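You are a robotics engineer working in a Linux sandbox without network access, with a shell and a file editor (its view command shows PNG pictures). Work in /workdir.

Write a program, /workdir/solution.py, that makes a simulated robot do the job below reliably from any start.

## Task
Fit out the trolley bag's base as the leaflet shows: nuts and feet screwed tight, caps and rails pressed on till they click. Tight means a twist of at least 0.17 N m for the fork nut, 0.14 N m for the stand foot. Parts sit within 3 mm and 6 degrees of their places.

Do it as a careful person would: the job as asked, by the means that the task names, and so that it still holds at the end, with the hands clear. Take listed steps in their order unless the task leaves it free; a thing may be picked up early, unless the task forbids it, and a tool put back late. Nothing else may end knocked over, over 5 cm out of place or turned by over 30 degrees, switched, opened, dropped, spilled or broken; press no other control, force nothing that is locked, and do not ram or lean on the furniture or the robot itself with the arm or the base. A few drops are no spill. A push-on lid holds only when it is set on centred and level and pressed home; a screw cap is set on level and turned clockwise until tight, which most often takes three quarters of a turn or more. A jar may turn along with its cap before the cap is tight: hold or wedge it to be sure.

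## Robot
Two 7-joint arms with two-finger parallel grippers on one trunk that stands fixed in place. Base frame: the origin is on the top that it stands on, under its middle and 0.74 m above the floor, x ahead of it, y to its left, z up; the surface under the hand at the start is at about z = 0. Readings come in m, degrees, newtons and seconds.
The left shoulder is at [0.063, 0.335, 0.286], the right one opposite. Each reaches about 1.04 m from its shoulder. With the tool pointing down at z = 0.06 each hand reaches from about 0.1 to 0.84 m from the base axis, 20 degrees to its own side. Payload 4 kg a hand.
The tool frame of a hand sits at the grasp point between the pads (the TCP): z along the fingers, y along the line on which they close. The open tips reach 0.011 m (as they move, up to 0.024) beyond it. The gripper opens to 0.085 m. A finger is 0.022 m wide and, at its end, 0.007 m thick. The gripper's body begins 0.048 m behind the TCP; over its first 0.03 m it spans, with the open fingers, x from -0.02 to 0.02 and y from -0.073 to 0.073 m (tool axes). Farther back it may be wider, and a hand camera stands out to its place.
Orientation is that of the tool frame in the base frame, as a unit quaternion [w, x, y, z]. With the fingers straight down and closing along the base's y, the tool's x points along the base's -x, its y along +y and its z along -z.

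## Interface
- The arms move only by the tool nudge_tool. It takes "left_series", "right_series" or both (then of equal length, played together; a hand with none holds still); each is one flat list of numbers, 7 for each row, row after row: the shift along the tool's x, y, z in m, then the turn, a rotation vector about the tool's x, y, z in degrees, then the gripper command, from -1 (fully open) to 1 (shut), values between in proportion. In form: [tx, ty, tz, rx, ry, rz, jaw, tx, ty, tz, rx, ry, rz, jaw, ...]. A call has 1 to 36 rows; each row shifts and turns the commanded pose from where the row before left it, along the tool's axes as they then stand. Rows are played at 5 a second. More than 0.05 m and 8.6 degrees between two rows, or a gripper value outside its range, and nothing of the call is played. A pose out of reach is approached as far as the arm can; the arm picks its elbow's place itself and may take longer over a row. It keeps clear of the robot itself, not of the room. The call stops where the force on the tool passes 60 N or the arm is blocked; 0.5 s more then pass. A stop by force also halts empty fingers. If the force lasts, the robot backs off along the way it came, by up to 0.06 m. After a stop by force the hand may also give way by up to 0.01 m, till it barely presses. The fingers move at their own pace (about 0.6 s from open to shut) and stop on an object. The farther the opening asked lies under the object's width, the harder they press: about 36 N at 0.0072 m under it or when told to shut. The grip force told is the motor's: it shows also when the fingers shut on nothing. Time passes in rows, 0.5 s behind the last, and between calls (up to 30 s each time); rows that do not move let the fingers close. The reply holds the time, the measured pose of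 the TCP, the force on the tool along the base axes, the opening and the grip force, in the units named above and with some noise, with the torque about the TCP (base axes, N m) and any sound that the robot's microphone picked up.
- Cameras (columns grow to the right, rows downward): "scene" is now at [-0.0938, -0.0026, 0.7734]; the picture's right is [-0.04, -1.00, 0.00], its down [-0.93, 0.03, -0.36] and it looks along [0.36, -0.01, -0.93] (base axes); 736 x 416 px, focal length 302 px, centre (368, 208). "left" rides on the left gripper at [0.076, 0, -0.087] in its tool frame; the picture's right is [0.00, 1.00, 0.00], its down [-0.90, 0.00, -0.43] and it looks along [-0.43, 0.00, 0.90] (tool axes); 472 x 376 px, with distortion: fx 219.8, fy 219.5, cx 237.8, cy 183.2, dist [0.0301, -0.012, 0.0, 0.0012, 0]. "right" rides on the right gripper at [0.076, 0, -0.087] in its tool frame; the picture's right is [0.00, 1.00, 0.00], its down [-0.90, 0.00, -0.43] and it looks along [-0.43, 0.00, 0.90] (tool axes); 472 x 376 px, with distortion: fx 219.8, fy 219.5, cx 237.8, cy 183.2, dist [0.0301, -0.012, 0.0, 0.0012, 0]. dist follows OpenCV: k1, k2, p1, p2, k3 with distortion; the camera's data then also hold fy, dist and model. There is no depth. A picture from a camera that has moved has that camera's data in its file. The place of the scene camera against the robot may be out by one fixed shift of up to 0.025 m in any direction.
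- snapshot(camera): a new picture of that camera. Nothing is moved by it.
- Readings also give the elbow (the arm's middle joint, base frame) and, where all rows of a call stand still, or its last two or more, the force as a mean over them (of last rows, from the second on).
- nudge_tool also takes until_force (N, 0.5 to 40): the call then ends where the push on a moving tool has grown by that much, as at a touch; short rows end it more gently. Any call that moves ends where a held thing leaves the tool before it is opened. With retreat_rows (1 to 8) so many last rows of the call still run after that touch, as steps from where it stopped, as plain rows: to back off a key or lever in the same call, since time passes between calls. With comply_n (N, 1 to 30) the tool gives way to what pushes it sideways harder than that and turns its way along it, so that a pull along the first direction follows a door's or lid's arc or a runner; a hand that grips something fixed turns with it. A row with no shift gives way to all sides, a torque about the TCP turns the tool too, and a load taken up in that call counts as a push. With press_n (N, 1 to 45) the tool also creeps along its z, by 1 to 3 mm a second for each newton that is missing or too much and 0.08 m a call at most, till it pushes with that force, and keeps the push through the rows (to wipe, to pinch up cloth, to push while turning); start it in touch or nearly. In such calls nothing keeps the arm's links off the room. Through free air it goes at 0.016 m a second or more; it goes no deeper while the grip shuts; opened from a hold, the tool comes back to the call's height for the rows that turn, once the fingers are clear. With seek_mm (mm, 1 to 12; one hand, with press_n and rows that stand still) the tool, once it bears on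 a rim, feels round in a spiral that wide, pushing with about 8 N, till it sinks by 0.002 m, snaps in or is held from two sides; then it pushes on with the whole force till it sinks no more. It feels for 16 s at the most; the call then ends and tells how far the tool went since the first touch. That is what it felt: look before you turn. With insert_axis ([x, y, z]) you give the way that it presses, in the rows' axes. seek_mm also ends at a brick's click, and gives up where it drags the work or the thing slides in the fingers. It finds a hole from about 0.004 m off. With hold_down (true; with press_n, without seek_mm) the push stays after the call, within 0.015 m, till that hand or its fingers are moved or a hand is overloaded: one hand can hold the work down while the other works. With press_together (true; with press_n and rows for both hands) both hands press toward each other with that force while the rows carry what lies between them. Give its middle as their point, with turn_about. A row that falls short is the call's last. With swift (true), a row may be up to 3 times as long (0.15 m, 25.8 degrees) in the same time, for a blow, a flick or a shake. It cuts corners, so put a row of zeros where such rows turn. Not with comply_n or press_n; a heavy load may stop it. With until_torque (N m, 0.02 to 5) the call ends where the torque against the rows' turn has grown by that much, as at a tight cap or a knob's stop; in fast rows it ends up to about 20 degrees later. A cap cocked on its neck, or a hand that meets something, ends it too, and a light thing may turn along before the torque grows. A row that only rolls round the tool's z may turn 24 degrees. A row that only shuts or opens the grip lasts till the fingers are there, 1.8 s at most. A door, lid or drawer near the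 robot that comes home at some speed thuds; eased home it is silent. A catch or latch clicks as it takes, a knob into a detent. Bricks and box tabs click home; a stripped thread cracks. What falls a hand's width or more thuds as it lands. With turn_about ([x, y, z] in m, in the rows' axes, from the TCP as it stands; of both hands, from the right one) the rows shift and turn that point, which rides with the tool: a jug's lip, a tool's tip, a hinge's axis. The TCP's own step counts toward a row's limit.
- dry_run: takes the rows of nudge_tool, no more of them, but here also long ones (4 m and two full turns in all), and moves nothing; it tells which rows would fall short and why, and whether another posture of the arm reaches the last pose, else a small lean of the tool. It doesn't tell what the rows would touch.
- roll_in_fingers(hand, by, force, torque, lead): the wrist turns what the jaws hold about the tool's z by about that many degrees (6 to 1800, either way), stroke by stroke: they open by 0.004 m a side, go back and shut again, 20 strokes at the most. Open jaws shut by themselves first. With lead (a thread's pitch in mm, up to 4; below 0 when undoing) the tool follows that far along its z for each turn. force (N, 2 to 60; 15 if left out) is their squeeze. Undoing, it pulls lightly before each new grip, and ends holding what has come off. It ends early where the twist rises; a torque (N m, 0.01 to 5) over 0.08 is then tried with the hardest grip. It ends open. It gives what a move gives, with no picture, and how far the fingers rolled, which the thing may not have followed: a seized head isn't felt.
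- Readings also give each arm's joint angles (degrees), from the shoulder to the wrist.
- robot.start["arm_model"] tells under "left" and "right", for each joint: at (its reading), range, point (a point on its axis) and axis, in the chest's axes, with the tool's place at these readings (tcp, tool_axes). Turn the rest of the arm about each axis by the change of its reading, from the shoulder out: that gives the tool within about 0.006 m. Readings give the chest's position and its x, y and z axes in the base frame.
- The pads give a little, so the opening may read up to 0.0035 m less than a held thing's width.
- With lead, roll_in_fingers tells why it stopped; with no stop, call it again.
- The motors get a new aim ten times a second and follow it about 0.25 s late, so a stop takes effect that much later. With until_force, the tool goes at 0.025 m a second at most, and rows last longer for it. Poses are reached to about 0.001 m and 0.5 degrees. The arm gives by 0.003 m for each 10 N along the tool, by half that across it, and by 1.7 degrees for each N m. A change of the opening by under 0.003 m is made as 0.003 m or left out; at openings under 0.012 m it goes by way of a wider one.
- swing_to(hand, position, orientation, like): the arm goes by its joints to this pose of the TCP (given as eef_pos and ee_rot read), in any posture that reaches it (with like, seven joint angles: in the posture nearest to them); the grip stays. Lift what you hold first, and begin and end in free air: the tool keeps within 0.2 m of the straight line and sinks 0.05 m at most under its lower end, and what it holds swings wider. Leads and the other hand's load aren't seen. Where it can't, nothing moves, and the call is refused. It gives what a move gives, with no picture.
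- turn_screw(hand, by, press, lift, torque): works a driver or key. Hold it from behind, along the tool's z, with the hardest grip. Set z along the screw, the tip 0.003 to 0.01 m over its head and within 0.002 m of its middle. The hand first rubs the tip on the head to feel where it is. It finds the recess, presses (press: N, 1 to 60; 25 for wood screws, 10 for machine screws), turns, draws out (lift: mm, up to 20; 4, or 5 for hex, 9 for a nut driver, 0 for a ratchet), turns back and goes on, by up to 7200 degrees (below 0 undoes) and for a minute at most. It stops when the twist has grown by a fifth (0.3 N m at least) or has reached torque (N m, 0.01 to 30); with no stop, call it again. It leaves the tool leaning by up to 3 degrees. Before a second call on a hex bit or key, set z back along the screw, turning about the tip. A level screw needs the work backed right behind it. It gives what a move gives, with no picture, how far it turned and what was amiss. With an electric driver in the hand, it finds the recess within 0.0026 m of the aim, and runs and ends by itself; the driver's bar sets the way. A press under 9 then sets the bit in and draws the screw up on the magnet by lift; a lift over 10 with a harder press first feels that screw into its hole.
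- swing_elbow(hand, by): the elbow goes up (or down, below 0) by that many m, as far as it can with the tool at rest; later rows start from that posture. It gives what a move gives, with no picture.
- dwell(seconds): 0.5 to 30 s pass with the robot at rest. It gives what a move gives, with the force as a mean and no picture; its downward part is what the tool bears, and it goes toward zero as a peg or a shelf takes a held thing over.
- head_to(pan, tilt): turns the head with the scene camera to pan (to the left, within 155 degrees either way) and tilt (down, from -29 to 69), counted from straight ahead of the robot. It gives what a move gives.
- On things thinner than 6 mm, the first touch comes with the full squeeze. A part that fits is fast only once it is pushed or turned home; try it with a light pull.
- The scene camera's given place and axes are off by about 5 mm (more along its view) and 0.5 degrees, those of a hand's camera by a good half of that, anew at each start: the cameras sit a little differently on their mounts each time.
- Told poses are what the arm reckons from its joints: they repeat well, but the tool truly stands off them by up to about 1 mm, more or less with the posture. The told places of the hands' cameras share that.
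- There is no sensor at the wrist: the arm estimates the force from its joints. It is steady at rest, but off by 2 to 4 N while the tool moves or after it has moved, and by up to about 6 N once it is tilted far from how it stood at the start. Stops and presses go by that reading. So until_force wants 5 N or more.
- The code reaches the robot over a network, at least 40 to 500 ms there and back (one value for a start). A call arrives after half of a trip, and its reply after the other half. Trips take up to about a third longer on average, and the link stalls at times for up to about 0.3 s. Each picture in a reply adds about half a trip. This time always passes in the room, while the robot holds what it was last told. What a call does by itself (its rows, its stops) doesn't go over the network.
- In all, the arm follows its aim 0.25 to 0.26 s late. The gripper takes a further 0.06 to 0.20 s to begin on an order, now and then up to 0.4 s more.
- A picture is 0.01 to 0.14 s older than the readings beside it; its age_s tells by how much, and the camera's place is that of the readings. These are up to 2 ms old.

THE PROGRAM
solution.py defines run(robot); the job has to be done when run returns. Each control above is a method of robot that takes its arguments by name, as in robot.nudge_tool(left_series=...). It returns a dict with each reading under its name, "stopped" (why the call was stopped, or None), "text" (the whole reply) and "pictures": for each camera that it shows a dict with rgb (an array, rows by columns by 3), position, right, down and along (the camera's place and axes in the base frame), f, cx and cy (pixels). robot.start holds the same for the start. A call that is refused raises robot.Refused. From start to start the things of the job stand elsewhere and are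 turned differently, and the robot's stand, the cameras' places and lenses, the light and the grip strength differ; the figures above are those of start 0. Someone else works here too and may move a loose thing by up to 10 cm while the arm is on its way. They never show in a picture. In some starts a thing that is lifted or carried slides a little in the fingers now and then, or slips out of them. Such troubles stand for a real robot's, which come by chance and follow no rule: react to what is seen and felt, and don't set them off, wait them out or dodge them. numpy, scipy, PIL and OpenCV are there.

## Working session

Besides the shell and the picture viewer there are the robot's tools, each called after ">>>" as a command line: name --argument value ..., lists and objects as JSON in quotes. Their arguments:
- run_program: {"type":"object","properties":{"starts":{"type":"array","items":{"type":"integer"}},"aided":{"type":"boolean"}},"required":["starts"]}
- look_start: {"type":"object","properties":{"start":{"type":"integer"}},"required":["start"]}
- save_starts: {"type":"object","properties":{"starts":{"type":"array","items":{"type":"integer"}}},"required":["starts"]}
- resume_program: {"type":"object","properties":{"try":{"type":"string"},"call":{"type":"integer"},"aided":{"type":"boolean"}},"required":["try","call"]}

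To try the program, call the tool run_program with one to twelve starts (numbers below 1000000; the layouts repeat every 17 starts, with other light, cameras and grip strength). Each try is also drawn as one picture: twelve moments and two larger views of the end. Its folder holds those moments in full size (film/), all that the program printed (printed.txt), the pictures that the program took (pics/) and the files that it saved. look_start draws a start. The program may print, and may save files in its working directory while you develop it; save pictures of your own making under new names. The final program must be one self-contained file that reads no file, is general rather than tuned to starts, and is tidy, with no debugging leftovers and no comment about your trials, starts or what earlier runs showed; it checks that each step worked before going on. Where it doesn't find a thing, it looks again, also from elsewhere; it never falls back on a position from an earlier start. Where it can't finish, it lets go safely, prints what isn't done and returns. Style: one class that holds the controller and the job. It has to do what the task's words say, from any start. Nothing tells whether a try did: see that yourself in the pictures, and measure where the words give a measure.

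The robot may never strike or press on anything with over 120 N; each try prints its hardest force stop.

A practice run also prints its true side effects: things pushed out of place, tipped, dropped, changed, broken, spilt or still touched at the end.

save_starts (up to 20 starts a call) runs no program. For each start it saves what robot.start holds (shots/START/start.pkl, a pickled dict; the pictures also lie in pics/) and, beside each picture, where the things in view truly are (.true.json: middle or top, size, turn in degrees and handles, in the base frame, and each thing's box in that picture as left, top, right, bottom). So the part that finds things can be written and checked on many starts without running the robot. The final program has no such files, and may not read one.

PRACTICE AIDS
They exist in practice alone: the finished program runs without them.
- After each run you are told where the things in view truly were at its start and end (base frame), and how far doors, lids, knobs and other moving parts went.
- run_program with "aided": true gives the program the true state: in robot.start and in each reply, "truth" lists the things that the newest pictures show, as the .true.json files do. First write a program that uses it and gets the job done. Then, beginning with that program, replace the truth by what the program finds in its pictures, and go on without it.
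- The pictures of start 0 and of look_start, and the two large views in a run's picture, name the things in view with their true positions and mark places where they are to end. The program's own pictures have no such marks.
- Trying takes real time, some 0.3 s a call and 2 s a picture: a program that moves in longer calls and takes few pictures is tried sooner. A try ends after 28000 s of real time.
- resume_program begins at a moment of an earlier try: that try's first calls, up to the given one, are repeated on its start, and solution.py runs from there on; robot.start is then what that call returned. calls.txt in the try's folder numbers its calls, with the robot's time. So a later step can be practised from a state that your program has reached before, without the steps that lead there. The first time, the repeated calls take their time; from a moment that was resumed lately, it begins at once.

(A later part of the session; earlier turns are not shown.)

```bash
cd /workdir && cat src/e_*.py dev/dbg.py dev/full.py mk.sh
```

```text
# ---------------------------------------------------------------- the kit, in mm

def make_kind(name, colours, pieces, rings, rests, pinches, twins=(), round_=False, count=2, crease=50):
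    """A kind of part. Rests are the directions in it that may point down; the first is that of its place.

    A pinch is a cost, a closing direction, the point between the pads, the width there, and how far the tips may pass
    that point, best first. Twins are turns that leave the part as it was; a round part also keeps under any spin.
    """
    shape = make_shape(pieces, rings, crease=crease)
    grasps = []
    for cost, closing, point, width, depths in pinches:
        leans = [0] if round_ and closing[2] else np.arange(0, 360, 7.5)
        for (lesser, depth), lean in itertools.product(enumerate(depths), leans):
            along = turn(closing, lean)[:3, :3] @ (-X if closing[2] else -Z)
            for side in (1,) if round_ else (1, -1):
                axes = np.c_[np.cross(side * closing, along), side * closing, along]
                pose = pose_of(np.array(point) * MM + along * (depth * MM - tip_reach(width * MM)), axes)
                grasps.append(Bag(pose=pose, width=width * MM, cost=cost + 0.6 * lesser))
    spins = [turn(Z, angle) for angle in (range(0, 360, 15) if round_ else (0,))]
    return Bag(name=name, shape=shape, skin=skin(pieces, 4), rests=unit(rests), grasps=grasps, round=round_, count=count,
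               colours=colours, twins=np.array([twin @ spin for twin in (np.eye(4), *twins) for spin in spins]))


def on_both_sides(*pieces, axis=1):
    return [piece * np.where(np.arange(3) == axis, side, 1) for piece in pieces for side in (1, -1)]


FORK = make_kind(
    "wheel fork", "grey",
    [box(-47, 47, -19, 19, 0, 5), *on_both_sides(box(6, 40, 11.6, 19, 5, 47)),
     box(6, 9, -11.6, 11.6, 5, 9.3), box(37, 40, -11.6, 11.6, 5, 9.3)],
    [ring((-33, 0, 5), Z, 3.6), ring((23, 0, 5), Z, 4.6), ring((-33, 0, 0), -Z, 3.6), ring((23, 0, 0), -Z, 4.6),
     *(ring((23, side * y, 35.6), side * facing * Y, 4.5) for y, facing in ((19, 1), (11.6, -1)) for side in (1, -1))],
    [-Z, Y, -Y, Z, (0.99, 0, 0.15), (-0.62, 0, 0.78)],
    [(0, Y, (23, 0, 30), 38, (10, 2)), (1, X, (23, 15.3, 32), 34, (8, 2)), (1, X, (23, -15.3, 32), 34, (8, 2)),
     (5, Z, (23, 0, 23.5), 47, (2,)), (6, Y, (0, 0, 2.5), 38, (8,))])
NUT = make_kind(
    "fork nut", "shiny", [lathe([(12.5, -4), (12.5, 8)]), lathe([(7.5, -8), (7.5, -4)])],
    [ring((0, 0, side * 8), side * Z, 2.8) for side in (1, -1)],
    [-Z, X, Z, (0.75, 0, -0.66)], [(0, Y, (0, 0, 2), 25, (6, 3, 0)), (3, Y, (0, 0, -4), 25, (3,)), (3, Y, (0, 0, 8), 25, (3,)), (5, Z, (0, 0, 0), 16, (4, 0, -3))], round_=True)
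WHEEL = make_kind(
    "wheel", "dark", [lathe([(23, -10.5), (27, -7.2), (28, 0), (27, 7.2), (23, 10.5)], sides=40)],
    [ring((0, 0, side * 10.5), side * Z, radius) for side in (1, -1) for radius in (4.2, 19.2)],
    [X, -Z], [(0, Z, (0, 0, 0), 21, (-15,)), (1, Y, (0, 0, 0), 56, (4,))], twins=[turn(X, 180)], round_=True)
PIN = make_kind(
    "axle pin", "shiny", [lathe([(7, -14), (7.8, -13), (7.8, 0)]), lathe([(3.95, 0), (3.95, 47.3), (2.4, 48.8)], sides=20)], [],
    [X, (0.996, 0, 0.09), -Z], [(0, Y, (0, 0, -13.5), 16, (5, 3)), (4, Y, (0, 0, 16), 8, (3,)), (5, Z, (0, 0, 17.4), 63, (3,))], round_=True)
AXLE_CAP = make_kind(
    "axle cap", "yellow", [lathe([(9, 0), (8.8, 15.8)])], [ring((0, 0, 0), -Z, 4.2), band(10.5, 8.9)],
    [X, -Z, Z], [(0, Y, (0, 0, 14), 18, (2.7,)), (1, Y, (0, 0, 8), 18, (4, 0)), (5, Z, (0, 0, 8), 16, (4, 0, -3))], round_=True)
FOOT = make_kind(
    "stand foot", "grey", [lathe([(17, 0), (14, 62)])], [ring((0, 0, 0), -Z, 3), band(56, 14.3)],
    [-Z, (1, 0, 0.048), Z], [(0, Y, (0, 0, 40), 31, (12, 5)), (1, Y, (0, 0, 24), 32, (6,)), (5, Z, (0, 0, 31), 62, (6, 0))], round_=True)
RAIL = make_kind(
    "skid rail", "dark", [np.vstack([box(-46, 46, -9, 9, 0, 8.4), box(-35.8, 35.8, -8.6, 8.6, 17, 17)])],
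    [ring((side * 35, 0, 0), -Z, 3.2) for side in (1, -1)],
    [-Z, Y, Z], [(0, Y, (0, 0, 8.5), 18, (5, 2, -1, -4)), (1, Y, (15, 0, 8.5), 18, (4,)), (2, Z, (0, 0, 8.5), 17, (-4,))],
    twins=[turn(Z, 180)], crease=30)
HANDLE = make_kind(
    "grab handle", "dark",
    [box(-60, 60, -11, 11, 0, 5), rounded_box(33, 9.6, 2, [(1, 23.5), (0, 24.5), (0, 32), (1.6, 33.7)]),
     *on_both_sides(box(25, 33, -8.3, 8.3, 5, 23.5), axis=0)],
    [ring((side * 48, 0, z), facing * Z, 3.6) for side in (1, -1) for z, facing in ((5, 1), (0, -1))],
    [-Z, (0, 1, 0.04), Z],
    [(0, Y, (0, 0, 28), 19.6, (10, 5)), (1, X, (0, 0, 24), 66, (6, 2)), (5, Z, (0, 0, 17), 34, (3,)), (6, Z, (20, 0, 17), 34, (3,)),
     (6, Y, (0, 0, 2.5), 22, (4,))], twins=[turn(Z, 180)], count=1)
HANDLE_CAP = make_kind(
    "handle cap", "shiny", [lathe([(8.4, 0), (8.3, 13.9)])], [ring((0, 0, 0), -Z, 3), band(9.7, 8.4)],
    [-Z, X, Z], [(0, Y, (0, 0, 7), 17, (4.5, 2.5)), (1, Y, (0, 0, 9), 17, (1.5, 0)), (3, Y, (0, 0, 1), 17, (3,)), (3, Y, (0, 0, 13), 17, (3,)), (5, Z, (0, 0, 7), 14, (4, 0, -3))], round_=True)
KINDS = (FORK, NUT, WHEEL, PIN, AXLE_CAP, FOOT, RAIL, HANDLE, HANDLE_CAP)
LOOKALIKES = {NUT: (180,), FOOT: (180,), RAIL: (90, 180, 270)}

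# The pan's frame lies in the middle of its top, with x towards the leaflet; the bench is given in that frame.
PAN_TOP, BOARD_TOP = 37 * MM, 8.8 * MM
PAN = make_shape([rounded_box(95, 140, 16, [(0, -28), (0, -3), (0.9, -0.9), (3, 0)])], spacing=5)
STUDS = make_shape([lathe([(3, 0), (3, height - 0.8), (2.2, height)], x, side * y, 16) for side in (1, -1)
                    for x, y, height in ((-66, 108, 11), (-66, 48, 14), (-2, 42, 7.3), (68, 42, 7.3), (6, 108, 21))])
FITTED_PAN = make_shape(PAN.pieces + STUDS.pieces, spacing=3)
BOARD = make_shape([box(-116, 212, -380, 380, -37, -28.2)], spacing=10)
TABLE = make_shape([box(-900, 900, -1500, 1500, -300, -37)], spacing=1000)
HOLDERS = make_shape(on_both_sides(box(-106, -55, 100, 151, -28, -8), box(55, 106, 100, 151, -28, -8),
                                   box(-34, -12, 303, 317, -28, -18), box(24, 37, 269, 301, -28, -13),
                                   box(145, 151, 152, 178, -28, -22), box(179, 185, 152, 178, -28, -22),
                                   box(58, 66, 104, 112, 0, 5)), spacing=10)
LETTERING = make_shape([box(-35, -25, -28, 28, 0, 0.1), box(-112, -99, 273, 368, -28.2, -28.1)], spacing=100)
BACKDROP = make_shape([np.vstack([box(231, 500, -285, 285, -37, -37), box(383, 500, -285, 285, 245, 245)]),
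                       box(410, 500, -1200, 1200, -37, 1000), box(208, 500, -1200, -408, -37, 75),
                       box(-130, 130, -1200, -640, -37, 30), box(100, 500, 700, 1200, -37, 150)], spacing=100)
CRADLES = [(kind, shift(x * MM, side * y * MM, z * MM) @ turn(X, side * 90)) for side in (1, -1)
           for kind, x, y, z in ((WHEEL, 165, 165, 0), (PIN, 30.5, 305, -10.2), (AXLE_CAP, -23, 318, -11))]
WORK_AREA = box(-340, 400, -620, 620, 0, 0)
SPARE_PLACES = np.array([(33, 0, 0), (-20, 0, 0), (62, 0, 0), (150, 0, 0), *(
    (x, side * y, 0) for side in (1, -1) for x, y in ((185, 70), (-98, 215), (20, 215), (130, 250), (165, 362), (90, 362), (-60, 362)))]) * MM
GAUGE_PLACES = np.array([(33, y, 0) for y in (-35, 0, 35)] + [(-25, y, 0) for y in (-15, 15)]) * MM


def make_slots():
    """The places of the parts in the leaflet's order.

    Each has the way in, how far out along it the part is still free, and how near it must come to have caught on.
    """
    slots = []
    for kind, (x, y, z), free, caught, host in (
            (FORK, (39, 108, 0), 24, 2.8, None), (NUT, (6, 108, 14), 18, 11, FORK), (WHEEL, (62, 108, 35), 43, 4, FORK),
            (PIN, (62, 127, 35), 53, 4, WHEEL), (AXLE_CAP, (62, 88.5, 35), 15, 4, PIN), (FOOT, (-66, 108, 0), 14, 7.5, None),
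            (RAIL, (33, 42, 0), 10, 5.5, None), (HANDLE, (-66, 0, 0), 17, 3, None), (HANDLE_CAP, (-66, 48, 6), 11, 10, HANDLE)):
        for side in (1, -1)[:kind.count]:
            spin = turn(X, side * 90) if kind in (WHEEL, PIN, AXLE_CAP) else turn(Z, 90 * (kind is HANDLE))
            hosts = [slot for slot in slots if slot.kind is host and (slot.side == side or host.count == 1)]
            slots.append(Bag(kind=kind, side=side, pose=shift(x * MM, side * y * MM, z * MM) @ spin, free=free * MM,
                             way={PIN: -side * Y, AXLE_CAP: side * Y}.get(kind, -Z), caught=caught * MM,
                             hosts=hosts + (hosts[0].hosts if hosts else []), filled=False, done=False, tries=0, idle_runs=0))
    return slots


@functools.lru_cache(4)
def assembly(slots, pan=True):
    """The parts in these slots as one shape, with or without the pan."""
    return make_shape(FITTED_PAN.pieces * pan + [carry(slot.pose, piece) for slot in slots for piece in slot.kind.shape.pieces],
                      spacing=3 if pan else 1.5)




# ================================================================ debugging layer
import pickle, time, traceback, sys, os
np.set_printoptions(precision=2, suppress=True, linewidth=200)
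cv2.setNumThreads(1)
NAME = {k.name: k for k in KINDS}; NAME['trolley wheel'] = WHEEL
def mm(v): return (np.asarray(v) * 1000).round(1)
def mid(p): return carry(p.pose, p.kind.shape.middle)
def desc(p): return f"{p.kind.name}{(mid(p)*1000).round().astype(int)}z{p.pose[2,2]:.2f} s{getattr(p,'score',0):.0f} e{p.share:.2f} g{p.grain*1000:.1f}"
def sname(s): return s.kind.name + ' ' + 'LR'[s.side < 0]
class Pick(pickle.Pickler):
    def persistent_id(s, o):
        if isinstance(o, Bag):
            for k in KINDS:
                if o is k: return ('kind', k.name)
            return ('bag', id(o), vars(o)) if False else None
        return None
    def reducer_override(s, o):
        if isinstance(o, Bag): return dict, (), None, None, iter([('__bag__', 1)] + list(vars(o).items()))
        return NotImplemented
class Unpick(pickle.Unpickler):
    def persistent_load(s, pid): return NAME[pid[1]]
def rebag(o, memo):
    if id(o) in memo: return memo[id(o)]
    if isinstance(o, dict):
        if '__bag__' in o:
            b = memo[id(o)] = Bag()
            for k, v in o.items():
                if k != '__bag__': setattr(b, k, rebag(v, memo))
            return b
        return {k: rebag(v, memo) for k, v in o.items()}
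    if isinstance(o, list): return [rebag(v, memo) for v in o]
    return o
def load_state(path): return rebag(Unpick(open(path, 'rb')).load(), {})
class Dbg(Fitter):
    SKIP = ('robot', 'out', 'tape', 'truth', 'quiet')
    def __init__(s, robot, state=None, quiet=False):
        s.quiet = quiet; s.out = sys.stdout if quiet else open('log.txt', 'w', buffering=1); s.tape = None if quiet else open('tape.pkl', 'wb'); s.truth = []
        if state:
            vars(s).update(load_state(state)); s.robot = robot
            s.state.update({k: v for k, v in robot.start.items() if k != 'pictures'})
            s.survey = lambda: None
            for p in s.parts: vars(p).setdefault('laid', 0 * Z)
            if not hasattr(s, 'aims'): s.aims = {h: s.tool(h) for h in HANDS}
        else:
            s.n = 0; super().__init__(robot)
            if s.tape: pickle.dump(robot.start, open('start.pkl', 'wb'))
    def dump(s):
        if s.quiet: return
        d = {k: v for k, v in vars(s).items() if k not in s.SKIP and not callable(v)}
        d['state'] = {k: v for k, v in s.state.items() if k != 'pictures'}
        Pick(open(f'state_{s.n}.pkl', 'wb')).dump(d)
    def log(s, *a): print(f"   [{s.n}]", *[f'{x:.4f}' if isinstance(x, float) else x for x in a], file=s.out)
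    def call(s, control, **a):
        robot = s.robot
        class Tap:
            Refused = robot.Refused
            def __getattr__(_, name):
                def go(**k):
                    t0 = s.state['time_s']
                    try: r = getattr(robot, name)(**k)
                    except robot.Refused as e:
                        s.log('REFUSED', name, str(e)[:200])
                        if s.tape: pickle.dump((s.n, name, k, str(e)), s.tape); s.tape.flush()
                        raise
                    s.n += 1; s.note(name, k, r, t0); return r
                return go
        s.robot = Tap()
        try: return super().call(control, **a)
        finally: s.robot = robot
    def note(s, name, k, r, t0):
        if s.tape:
            pics = {c: {**p, 'rgb': cv2.imencode('.png', np.asarray(p['rgb']))[1]} for c, p in r.get('pictures', {}).items()}
            pickle.dump((s.n, name, k, {**r, 'pictures': pics}), s.tape); s.tape.flush()
        if 'truth' in r: s.truth = r['truth']
        h = k.get('hand') or ('left' if 'left_series' in k else 'right' if 'right_series' in k else None)
        extra = {a: b for a, b in k.items() if a not in ('hand', 'left_series', 'right_series', 'position', 'orientation', 'like')}
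        line = f"{s.n} t{r.get('time_s', 0):.0f} {name} {extra or ''}"
        if h and h + '_eef_pos' in r:
            T = pose_of(r[h + '_eef_pos'], Rotation.from_quat(np.roll(r[h + '_ee_rot'], -1)).as_matrix())
            line += f" {h[0]}{mm(T[:3,3])} l{lean_of(T):.0f} y{heading(T[:3,1]):.0f} w{r[h+'_gripper_width']*1000:.1f} F{np.round(r[h+'_force']).astype(int)}"
            if name == 'swing_to': line += f" dq{np.abs(np.array(r[h+'_joint angles'])-s.joints(h)).max():.0f} off{np.abs(np.array(r[h+'_joint angles'])-k['like']).max():.0f}"
        if s.held and 'truth' in r and h == s.held.hand and h + '_eef_pos' in r:
            c = [t for t in s.truth if NAME.get(t['name']) is s.held.kind]; p = carry(T @ s.held.in_hand, s.held.kind.shape.middle)
            if c: t = min(c, key=lambda t: np.linalg.norm(t['centre'] - p)); line += f" H{mm((t['centre'] - p) @ T[:3,:3])}t{t['tilt']}"
        line += ''.join(' ' + l.upper() for l in r.get('text', '').split('\n') if l.startswith('heard'))
        if r.get('stopped'): line += ' STOP ' + r['stopped'].replace('the force on the tool changed by as much as was asked', 'touch')[:170]
        if name == 'roll_in_fingers': line += ' // ' + ' '.join(l for l in r['text'].split('\n') if 'roll' in l)[:200]
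        print(line, file=s.out)
    def true_near(s, kind, p):
        c = [t for t in s.truth if NAME.get(t['name']) is kind]
        if not c: return ''
        t = min(c, key=lambda t: np.linalg.norm(t['centre'] - p))
        return f"true-est {mm(t['centre'] - p)} yaw{t['yaw']} tilt{t['tilt']}"
    def survey(s):
        super().survey(); s.log('PAN', mm(s.pan[:3, 3]), heading(s.pan[:3, 0]), 'cpu', time.process_time())
        for p in s.parts: s.log('  part', desc(p))
    def attempt(s, slot):
        slot.tries -= 1; s.dump(); slot.tries += 1
        print(f"=== [{s.n}] t{s.state['time_s']:.0f} cpu{time.process_time():.0f} {sname(slot)} try {slot.tries}", file=s.out)
        super().attempt(slot)
    def plan(s, slot, earlier=None):
        p = super().plan(slot, earlier)
        s.log('again' if earlier else 'plan', p and f"{p.pick.hand} {desc(p.part)} cost{p.cost:.1f} lean{lean_of(p.pick.tool):.0f} w{p.grasp.width*1000:.0f} open{p.pick.opening*1000:.0f} rest {p.rest}")
        return p
    def study(s, views, closely=False):
        old = list(s.parts); super().study(views, closely)
        for p in old:
            if p not in s.parts: s.log('  -', desc(p))
        for p in s.parts:
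            if p not in old and old: s.log('  +', desc(p), s.true_near(p.kind, mid(p)))
    def shove(s, push):
        s.log('SHOVE', desc(push.part), push.way, push.cost); super().shove(push)
    def take(s, slot, plan):
        ok = super().take(slot, plan); s.log('take', bool(ok)); return ok
    def sight_held(s, view, grounded=False, flips=()):
        h = s.held; old = h.in_hand; super().sight_held(view, grounded, flips); p = h.in_hand
        s.log('  held' if apart(old, p)[0] < .002 and apart(old, p)[1] < 2.5 else '  SLID', mm(twist_between(old, p)[:3]), np.degrees(twist_between(old, p)[3:]), s.true_near(h.kind, carry(s.tool(h.hand) @ p, h.kind.shape.middle)))
    def sight_pan(s, slot, views):
        old = s.pan; p = super().sight_pan(slot, views)
        s.log('  pan', mm(p[:3, 3]), np.degrees(rotation_vector(p))); return p
    def confirm(s, slot, *a):
        super().confirm(slot, *a); s.log('DONE' if slot.done else 'NOT DONE', sname(slot), s.true_near(slot.kind, carry(s.pan @ slot.pose, slot.kind.shape.middle)))
def guarded(f, job):
    try: job()
    except Exception: f.log(traceback.format_exc()); print(traceback.format_exc()[-120:])
    f.log('END cpu', time.process_time()); print(f"t{f.state['time_s']:.0f} cpu{time.process_time():.0f}")
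class Run(Dbg):
    def next_slot(s):
        if os.path.exists('/workdir/stop') or s.state['time_s'] > LIMIT: return None
        for x in s.slots:
            if x.tries >= TRIES: x.tries = 99
        return super().next_slot()
LIMIT, TRIES = 3000, 14
def run(robot):
    f = Run(robot); import builtins; P = builtins.print; globals()['print'] = lambda *a, **k: P(*a, **{'file': f.out, **k})
    guarded(f, f.run); P(''.join('+' if x.done else '-' for x in f.slots), round(f.state['time_s']))
#!/bin/sh
# mk.sh [eN]: the program alone, or with the debugging layer and an experiment behind it
if [ -z "$1" ]; then cat src/[a-z]_*.py | grep -v '#D$' > solution.py; else cat src/[a-y]_*.py dev/armconst.py dev/dbg.py dev/$1.py > solution.py; fi
```

```bash
cd /workdir && cat src/b_*.py src/c_*.py src/d_*.py
```

```text
# ---------------------------------------------------------------- shapes, as unions of convex pieces

def box(x0, x1, y0, y1, z0, z1):
    return np.array(list(itertools.product((x0, x1), (y0, y1), (z0, z1))), float) * MM


def lathe(profile, x=0.0, y=0.0, sides=32):
    """A convex body of revolution from (radius, height) pairs in mm."""
    angles = np.arange(sides) * 2 * np.pi / sides
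    return np.array([(x + r * math.cos(a), y + r * math.sin(a), z) for r, z in profile for a in angles]) * MM


def rounded_box(half_x, half_y, radius, levels):
    """A slab with round upright corners; levels are (inset, height) pairs in mm."""
    points = []
    for (inset, z), quarter, step in itertools.product(levels, range(4), range(7)):
        a, middle = (quarter + step / 6) * np.pi / 2, (quarter + 0.5) * np.pi / 2
        points.append((math.copysign(half_x - radius, math.cos(middle)) + (radius - inset) * math.cos(a),
                       math.copysign(half_y - radius, math.sin(middle)) + (radius - inset) * math.sin(a), z))
    return np.array(points) * MM


def ring(centre, normal, radius):
    """The rim of a hole or of a coloured disc, in mm."""
    return np.array(centre, float) * MM, np.array(normal, float), radius * MM, False


def band(height, radius):
    """A groove or a change of colour round a body of revolution, in mm."""
    return Z * height * MM, Z, radius * MM, True


def make_shape(pieces, rings=(), spacing=1.5, crease=50):
    """Bounding planes of each piece, and points along all edges with the normals of their two faces."""
    planes, rows = [], []
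    for points in pieces:
        hull = ConvexHull(points)
        planes.append(np.unique(hull.equations.round(6) + 0.0, axis=0))
        for face, neighbours in enumerate(hull.neighbors):
            for corner, other in enumerate(neighbours):
                n1, n2 = hull.equations[face, :3], hull.equations[other, :3]
                if other > face and n1 @ n2 < 0.9999:
                    a, b = points[np.delete(hull.simplices[face], corner)]
                    length = np.linalg.norm(b - a)
                    count = max(1, round(length / (spacing * MM)))
                    rows += [np.r_[a + (b - a) * (k + 0.5) / count, (b - a) / length, n1, n2,
                                   angle_between(n1, n2) > crease, length / count] for k in range(count)]
    for centre, normal, radius, radial in rings:
        u = aligning(Z, normal)[:3, 0]
        v = np.cross(normal, u)
        count = max(12, round(2 * np.pi * radius / (spacing * MM)))
        for a in np.arange(count) * 2 * np.pi / count:
            spoke = u * math.cos(a) + v * math.sin(a)
            face = spoke if radial else normal
            rows.append(np.r_[centre + radius * spoke, np.cross(normal, spoke), face, face, 1, 2 * np.pi * radius / count])
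    rows = np.array(rows)
    corners = np.vstack(pieces)
    middle = (corners.min(0) + corners.max(0)) / 2
    return Bag(pieces=pieces, planes=planes, low=corners.min(0), high=corners.max(0), points=rows[:, :3], tangents=rows[:, 3:6], face1=rows[:, 6:9],
               face2=rows[:, 9:12], sharp=rows[:, 12] > 0, lengths=rows[:, 13], corners=corners, middle=middle,
               radius=np.linalg.norm(corners - middle, axis=1).max())


def skin(pieces, spacing):
    """Points all over the surface of convex pieces, about so many mm apart."""
    points = []
    for piece in pieces:
        for a, b, c in piece[ConvexHull(piece).simplices]:
            count = math.ceil(max(np.linalg.norm([b - a, c - a, c - b], axis=1)) / (0.6 * spacing * MM))
            shares = np.argwhere(np.tri(count + 1)[::-1]) / count
            points.append(a + shares @ [b - a, c - a])
    points = np.vstack(points)
    middle = points.mean(0)
    points = points[np.argsort(-np.linalg.norm(points - middle, axis=1))]
    return points[np.unique((points / (spacing * MM)).round(), axis=0, return_index=True)[1]]


def first_hit(shape, eye, rays):
    """Where eye + t * ray first enters the shape (t; infinite for a miss), in the shape's frame."""
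    best, towards = np.full(len(rays), np.inf), shape.middle - eye
    near = np.flatnonzero(towards @ towards - (unit(rays) @ towards) ** 2 < shape.radius ** 2)
    for planes in shape.planes:
        slope = rays[near] @ planes[:, :3].T
        slope[np.abs(slope) < 1e-12] = 1e-12
        t = -(planes[:, :3] @ eye + planes[:, 3]) / slope
        enter, leave = np.where(slope < 0, t, -np.inf).max(1), np.where(slope > 0, t, np.inf).min(1)
        best[near] = np.where((enter < leave) & (leave > 0), np.minimum(best[near], enter), best[near])
    return best


def clearance(shape, points):
    """A lower bound of each point's distance from the shape; below zero inside it."""
    return np.min([(points @ planes[:, :3].T + planes[:, 3]).max(1) for planes in shape.planes], axis=0)


def gap_to(shape, pose, points, within):
    """The least clearance of the points from a placed shape, if under `within`."""
    local = (points - pose[:3, 3]) @ pose[:3, :3]
    near = local[((local > shape.low - within) & (local < shape.high + within)).all(1)]
    return min(within, clearance(shape, near).min()) if len(near) else within


def along_segment(a, b, points):
    """Each point's distance from the segment between a and b."""
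    share = np.clip((points - a) @ (b - a) / ((b - a) @ (b - a)), 0, 1)
    return np.linalg.norm(points - a - share[:, None] * (b - a), axis=1)


# ---------------------------------------------------------------- cameras and model fitting

def make_view(picture, mount):
    """A picture with its camera; `mount` is how the camera truly sits against its told place."""
    axes = Rotation.from_matrix(np.array([picture["right"], picture["down"], picture["along"]], float).T)
    told = pose_of(picture["position"], axes.as_matrix())
    return Bag(told=told, pose=told @ mount, focal=np.array([picture["f"], picture.get("fy", picture["f"])]),
               centre=np.array([picture["cx"], picture["cy"]]), dist=np.array(picture.get("dist", np.zeros(5)), float),
               image=np.array(picture["rgb"], np.float32), matter=None, blind=None)


def project(view, points):
    local = (np.asarray(points, float).reshape(-1, 3) - view.pose[:3, 3]) @ view.pose[:3, :3]
    x, y = (local[:, :2] / np.maximum(local[:, 2:], 1e-3)).clip(-1.9, 1.9).T
    k1, k2, p1, p2, _ = view.dist
    r2 = x * x + y * y
    gain = 1 + k1 * r2 + k2 * np.minimum(r2, 2.5) ** 2
    return np.c_[x * gain + 2 * p1 * x * y + p2 * (r2 + 2 * x * x),
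                 y * gain + 2 * p2 * x * y + p1 * (r2 + 2 * y * y)] * view.focal + view.centre


def rays_through(view, pixels):
    matrix = np.array([[view.focal[0], 0, view.centre[0]], [0, view.focal[1], view.centre[1]], [0, 0, 1]])
    flat = cv2.undistortPoints(np.array(pixels, float).reshape(-1, 1, 2), matrix, view.dist).reshape(-1, 2)
    return np.c_[flat, np.ones(len(flat))] @ view.pose[:3, :3].T


def on_level(view, pixels, height):
    rays = rays_through(view, pixels)
    return view.pose[:3, 3] + rays * (height - view.pose[2, 3]) / np.minimum(rays[:, 2:], -1e-3)


def in_frame(view, pixels, border=3):
    return ((pixels >= border) & (pixels < np.array(view.image.shape[1::-1]) - border)).all(-1)


def sample(image, pixels):
    pixels = np.asarray(pixels, np.float32)
    if not len(pixels):
        return np.zeros(pixels.shape[:-1] + image.shape[2:], image.dtype)
    flat = pixels.reshape(len(pixels), -1, 2)
    values = cv2.remap(image, flat[..., 0], flat[..., 1], cv2.INTER_LINEAR, borderMode=cv2.BORDER_REPLICATE)
    return values.reshape(pixels.shape[:-1] + image.shape[2:])


def seen_edges(shape, pose, view, others=()):
    """The shape's edge points that this view shows, each with its pixel and its normal in the picture."""
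    eye = carry(inverse(pose), view.pose[:3, 3])
    rays = shape.points - eye
    front1, front2 = (rays * shape.face1).sum(1) < 0, (rays * shape.face2).sum(1) < 0
    index = np.flatnonzero((front1 != front2) | (front1 & shape.sharp))
    rays, limb = rays[index], (front1 != front2)[index]
    across = unit(np.cross(rays, shape.tangents[index]))
    across *= np.where((across * (shape.face1 + shape.face2)[index]).sum(1) < 0, -1, 1)[:, None]
    depth = np.linalg.norm(rays, axis=1)
    keep = first_hit(shape, eye, rays + across * 0.05 * MM) > 1 - 0.6 * MM / depth
    outline = limb & np.isinf(first_hit(shape, eye, rays + across * (depth * 1.5 / view.focal[0])[:, None]))
    world = carry(pose, shape.points[index])
    pixels = project(view, world)
    along = project(view, world + shape.tangents[index] @ pose[:3, :3].T * 0.1 * MM) - pixels
    scale = np.linalg.norm(along, axis=1) + 1e-9
    normals = np.c_[-along[:, 1], along[:, 0]] / scale[:, None]
    outward = project(view, world + across @ pose[:3, :3].T * 0.1 * MM) - pixels
    normals *= np.where((normals * outward).sum(1) < 0, -1, 1)[:, None]
    keep &= in_frame(view, pixels) & ((world - view.pose[:3, 3]) @ view.pose[:3, 2] > 0.02)
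    if view.blind is not None and keep.any():
        keep &= sample(view.blind, pixels) == 0
    for other, other_pose in others:
        if keep.any():
            back = inverse(other_pose)
            other_eye = carry(back, view.pose[:3, 3])
            keep[keep] = first_hit(other, other_eye, carry(back, world[keep]) - other_eye) > 1 - 0.6 * MM / depth[keep]
    weights = np.minimum(shape.lengths[index] * scale / (0.1 * MM), 4.0) / 2
    return Bag(points=shape.points[index][keep], pixels=pixels[keep], normals=normals[keep], outline=outline[keep],
               weights=weights[keep])


def seek_edges(view, edges, reach):
    """For each edge point, how far along its normal the picture's edge lies, and how clear it is (0 to 1)."""
    steps = np.arange(-reach - 2, reach + 2.01, 0.5)
    line = edges.pixels[:, None] + edges.normals[:, None] * steps[:, None]
    side = edges.normals[:, None, ::-1] * (-0.7, 0.7)
    profile = sum(sample(view.image, line + side * k) for k in (-1, 0, 1)) / 3
    slope = np.linalg.norm(profile[:, 4:] + profile[:, 3:-1] - profile[:, 1:-3] - profile[:, :-4], axis=2) / 3
    inner = slope[:, 1:-1]
    places = steps[3:-3]
    merit = np.where((inner >= slope[:, :-2]) & (inner > slope[:, 2:]), inner / (inner + 10), 0)
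    if view.matter is not None:
        matter = sample(view.matter, line)
        drop = matter[:, :-6] - matter[:, 6:]
        merit *= np.where(edges.outline[:, None], np.clip(0.45 + 0.8 * drop, 0.1, 1), 1)
    best = (merit * np.exp(-0.5 * (places / reach) ** 2)).argmax(1)
    row = np.arange(len(best))
    before, peak, after = slope[row, best], slope[row, best + 1], slope[row, best + 2]
    offsets = places[best] + 0.25 * np.clip((after - before) / (2 * peak - before - after + 1e-6), -1, 1)
    return offsets, np.where(merit[row, best] > 0, np.clip((peak - 2.5) / 6, 0, 1), 0)


def stiffness(spreads, axes=np.eye(3)):
    """The weight of a belief in a pose, from its spreads in mm along these axes and in degrees about them."""
    frame = np.kron(np.eye(2), axes[:3, :3])
    return frame @ np.diag(np.r_[np.array(spreads[:3]) * MM, np.radians(spreads[3:])] ** -2.0) @ frame.T


def twist_between(start, end):
    return np.r_[end[:3, 3] - start[:3, 3], rotation_vector(end[:3, :3] @ start[:3, :3].T)]


def refine(shape, pose, views, reaches, belief, others=(), camera=None, swell=0.001):
    """Pulls the shape's edges onto those of the pictures, held by a belief (a pose and its stiffness).

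    With `camera`, the stiffness of the belief that the camera sits as told, its mount is fitted as well,
    and with it the arm's small error in each view. Glare may move the whole outline by about `swell` pixels.
    """
    unknowns, beliefs = [pose], [belief]
    if camera is not None:
        unknowns += [inverse(views[0].told) @ views[0].pose] + [np.eye(4)] * len(views)
        beliefs += [(np.eye(4), camera)] + [(np.eye(4), stiffness((0.5, 0.5, 0.5, 0.1, 0.1, 0.1)))] * len(views)
    hold = block_diag(*(weight for _, weight in beliefs), swell ** -2)
    for reach in reaches:
        rows, found = [], []
        for index, view in enumerate(views):
            edges = seen_edges(shape, unknowns[0], view, others)
            world, told = carry(unknowns[0], edges.points), view.told[:3, :3]
            pull = np.array([((project(view, world + 0.1 * MM * axis) - edges.pixels) * edges.normals).sum(1)
                             for axis in (X, Y, Z)]).T / (0.1 * MM)
            blocks = [np.c_[pull, np.cross(world - unknowns[0][:3, 3], pull)]]
            if camera is not None:
                ride = -np.c_[pull @ told, np.cross(world - view.pose[:3, 3], pull) @ told]
                blocks += [ride] + [ride * (k == index) for k in range(len(views))]
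            rows.append(np.c_[np.hstack(blocks), edges.outline])
            found.append(np.c_[(*seek_edges(view, edges, reach), edges.weights)] if len(world) else np.zeros((0, 3)))
        rows, (offsets, clear, weights) = np.vstack(rows), np.vstack(found).T
        wanted = np.concatenate([twist_between(now, then) for now, (then, _) in zip(unknowns, beliefs)] + [[0]])
        step = np.zeros(len(hold))
        for tolerance in reach * np.array([1, 0.6, 0.4, 0.3, 0.25, 0.25]):
            trust = weights * clear / (1 + ((offsets - rows @ step) / tolerance) ** 2) ** 2 / max(0.7, 0.2 * reach) ** 2
            normal = rows.T @ (rows * trust[:, None]) + hold
            step = np.linalg.solve(normal, rows.T @ (trust * offsets) + hold @ wanted)
        unknowns = [twisted(now, twist) for now, twist in zip(unknowns, step[:-1].reshape(-1, 6))]
        for view, error in zip(views, unknowns[2:]):
            view.pose = view.told @ error @ unknowns[1]
    agreed = (weights * clear * np.exp(-0.5 * ((offsets - rows @ step) / 0.7) ** 2)).sum()
    return Bag(pose=unknowns[0], mount=unknowns[:2][-1], agreed=agreed, length=weights.sum(),
               share=agreed / max(weights.sum(), 1e-9), spread=np.sqrt(np.diag(np.linalg.inv(normal))))

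# ---------------------------------------------------------------- the arms

def other_hand(hand):
    return HANDS[hand == "left"]


def make_arm(model, chest):
    """The arm's joint axes with all joints at zero, in the base frame."""
    undo, axes, points = pose_of(chest), [], []
    for at, point, axis in zip(model["at"], np.array(model["point"]), np.array(model["axis"])):
        axes.append(undo[:3, :3] @ unit(axis))
        points.append(carry(undo, point))
        undo = undo @ pose_of(point) @ turn(axis, -at) @ pose_of(-point)
    axes, points = np.array(axes), np.array(points)
    tool = undo @ pose_of(model["tcp"], np.array(model["tool_axes"]).T)
    return Bag(axes=axes, points=points, tool=tool, signs=np.sign(axes.sum(1)), limits=np.array(model["range"]),
               shoulder=np.r_[points[0, :2], points[1, 2]], upper=points[3, 2] - points[1, 2],
               fore=points[5, 2] - points[3, 2], wrist=tool[2, 3] - points[5, 2])


def forward(arm, joints):
    """The tool's pose, and the shoulder, elbow and wrist, at these joint angles."""
    pose, places = np.eye(4), []
    for angle, point, axis in zip(np.radians(joints), arm.points, arm.axes):
        places.append(pose[:3, :3] @ point + pose[:3, 3])
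        spin = rotation(axis * angle)
        pose = pose @ pose_of(point - spin @ point, spin)
    return pose @ arm.tool, np.array(places)[1::2]


def postures(arm, tool, swivels):
    """Joint angles and elbow places that reach the pose, with the elbow swung from straight up by each angle."""
    line = tool[:3, 3] - arm.wrist * tool[:3, 2] - arm.shoulder
    span = np.linalg.norm(line)
    if not 0.2 < span < arm.upper + arm.fore - 0.01:
        return np.zeros((0, 7)), np.zeros((0, 3))
    along = (span ** 2 + arm.upper ** 2 - arm.fore ** 2) / (2 * span)
    side = unit(np.cross(line, Z) + 1e-9)
    swivels = np.radians(swivels)[:, None]
    upper = line / span * along + math.sqrt(arm.upper ** 2 - along ** 2) * (
        np.cos(swivels) * np.cross(side, line / span) + np.sin(swivels) * side)
    found = []
    for lean in (1, -1):
        q1 = np.arctan2(lean * upper[:, 1], lean * upper[:, 0])
        q2 = lean * np.arccos(upper[:, 2] / arm.upper)
        frame = Rotation.from_euler("ZY", np.c_[q1, q2])
        fore = frame.inv().apply(line - upper)
        q3, q4 = np.arctan2(fore[:, 1], fore[:, 0]), np.arccos(fore[:, 2] / arm.fore)
        rest = (frame * Rotation.from_euler("ZY", np.c_[q3, q4])).inv().as_matrix() @ tool[:3, :3] @ arm.tool[:3, :3].T
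        for bend in (1, -1):
            found.append(np.c_[q1, q2, q3, q4, np.arctan2(bend * rest[:, 1, 2], bend * rest[:, 0, 2]),
                               bend * np.arccos(rest[:, 2, 2].clip(-1, 1)),
                               np.arctan2(bend * rest[:, 2, 1], -bend * rest[:, 2, 0])])
    return np.degrees(np.vstack(found)) * arm.signs, np.tile(arm.shoulder + upper, (4, 1))


def tip_reach(width):
    """How far the finger tips reach beyond the TCP at this opening."""
    return (math.sqrt(57.5 ** 2 - (width / MM / 2 - 5.7) ** 2) - 33) * MM


@functools.lru_cache(None)
def hand_model(millimetres):
    """The hand at this opening in the tool frame: the pieces that its camera sees, and points all over it."""
    def both_sides(half, outline):
        return [np.array([(x, side * y, z) for x in (-half, half) for y, z in outline]) * MM for side in (1, -1)]

    gap, tip = millimetres / 2, tip_reach(millimetres * MM) / MM
    knuckle = 60 + 15 * millimetres / 85
    fingers = (both_sides(11, [(gap, tip), (gap + 7.3, tip), (gap, tip - 38), (gap + 7.3, tip - 38)])
               + both_sides(8, [(gap + 7, tip - 4), (gap + 14, tip - 12), (gap + 16, tip - 45), (gap + 2, tip - 45)]))
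    links = (both_sides(14, [(gap + 10, tip - 42), (gap + 31, tip - 45), (knuckle, -67), (knuckle - 8, -92), (30, -80)])
             + both_sides(19.5, [(gap, tip - 43), (gap + 15, tip - 43), (22, -66), (5, -62)]))
    palm = [box(-16, 16, -20, 20, -80, -48), lathe([(38, -170), (38, -72), (25, -60)], sides=12)]
    fittings = [box(30, 97, -15, 15, -118, -84), box(-55, -28, -22, 22, -118, -84), box(0, 80, -44, 44, -168, -140)]
    return Bag(shape=make_shape(fingers + links + palm, spacing=100), fingers=skin(fingers, 4),
               body=skin(links + palm + fittings, 12))
```

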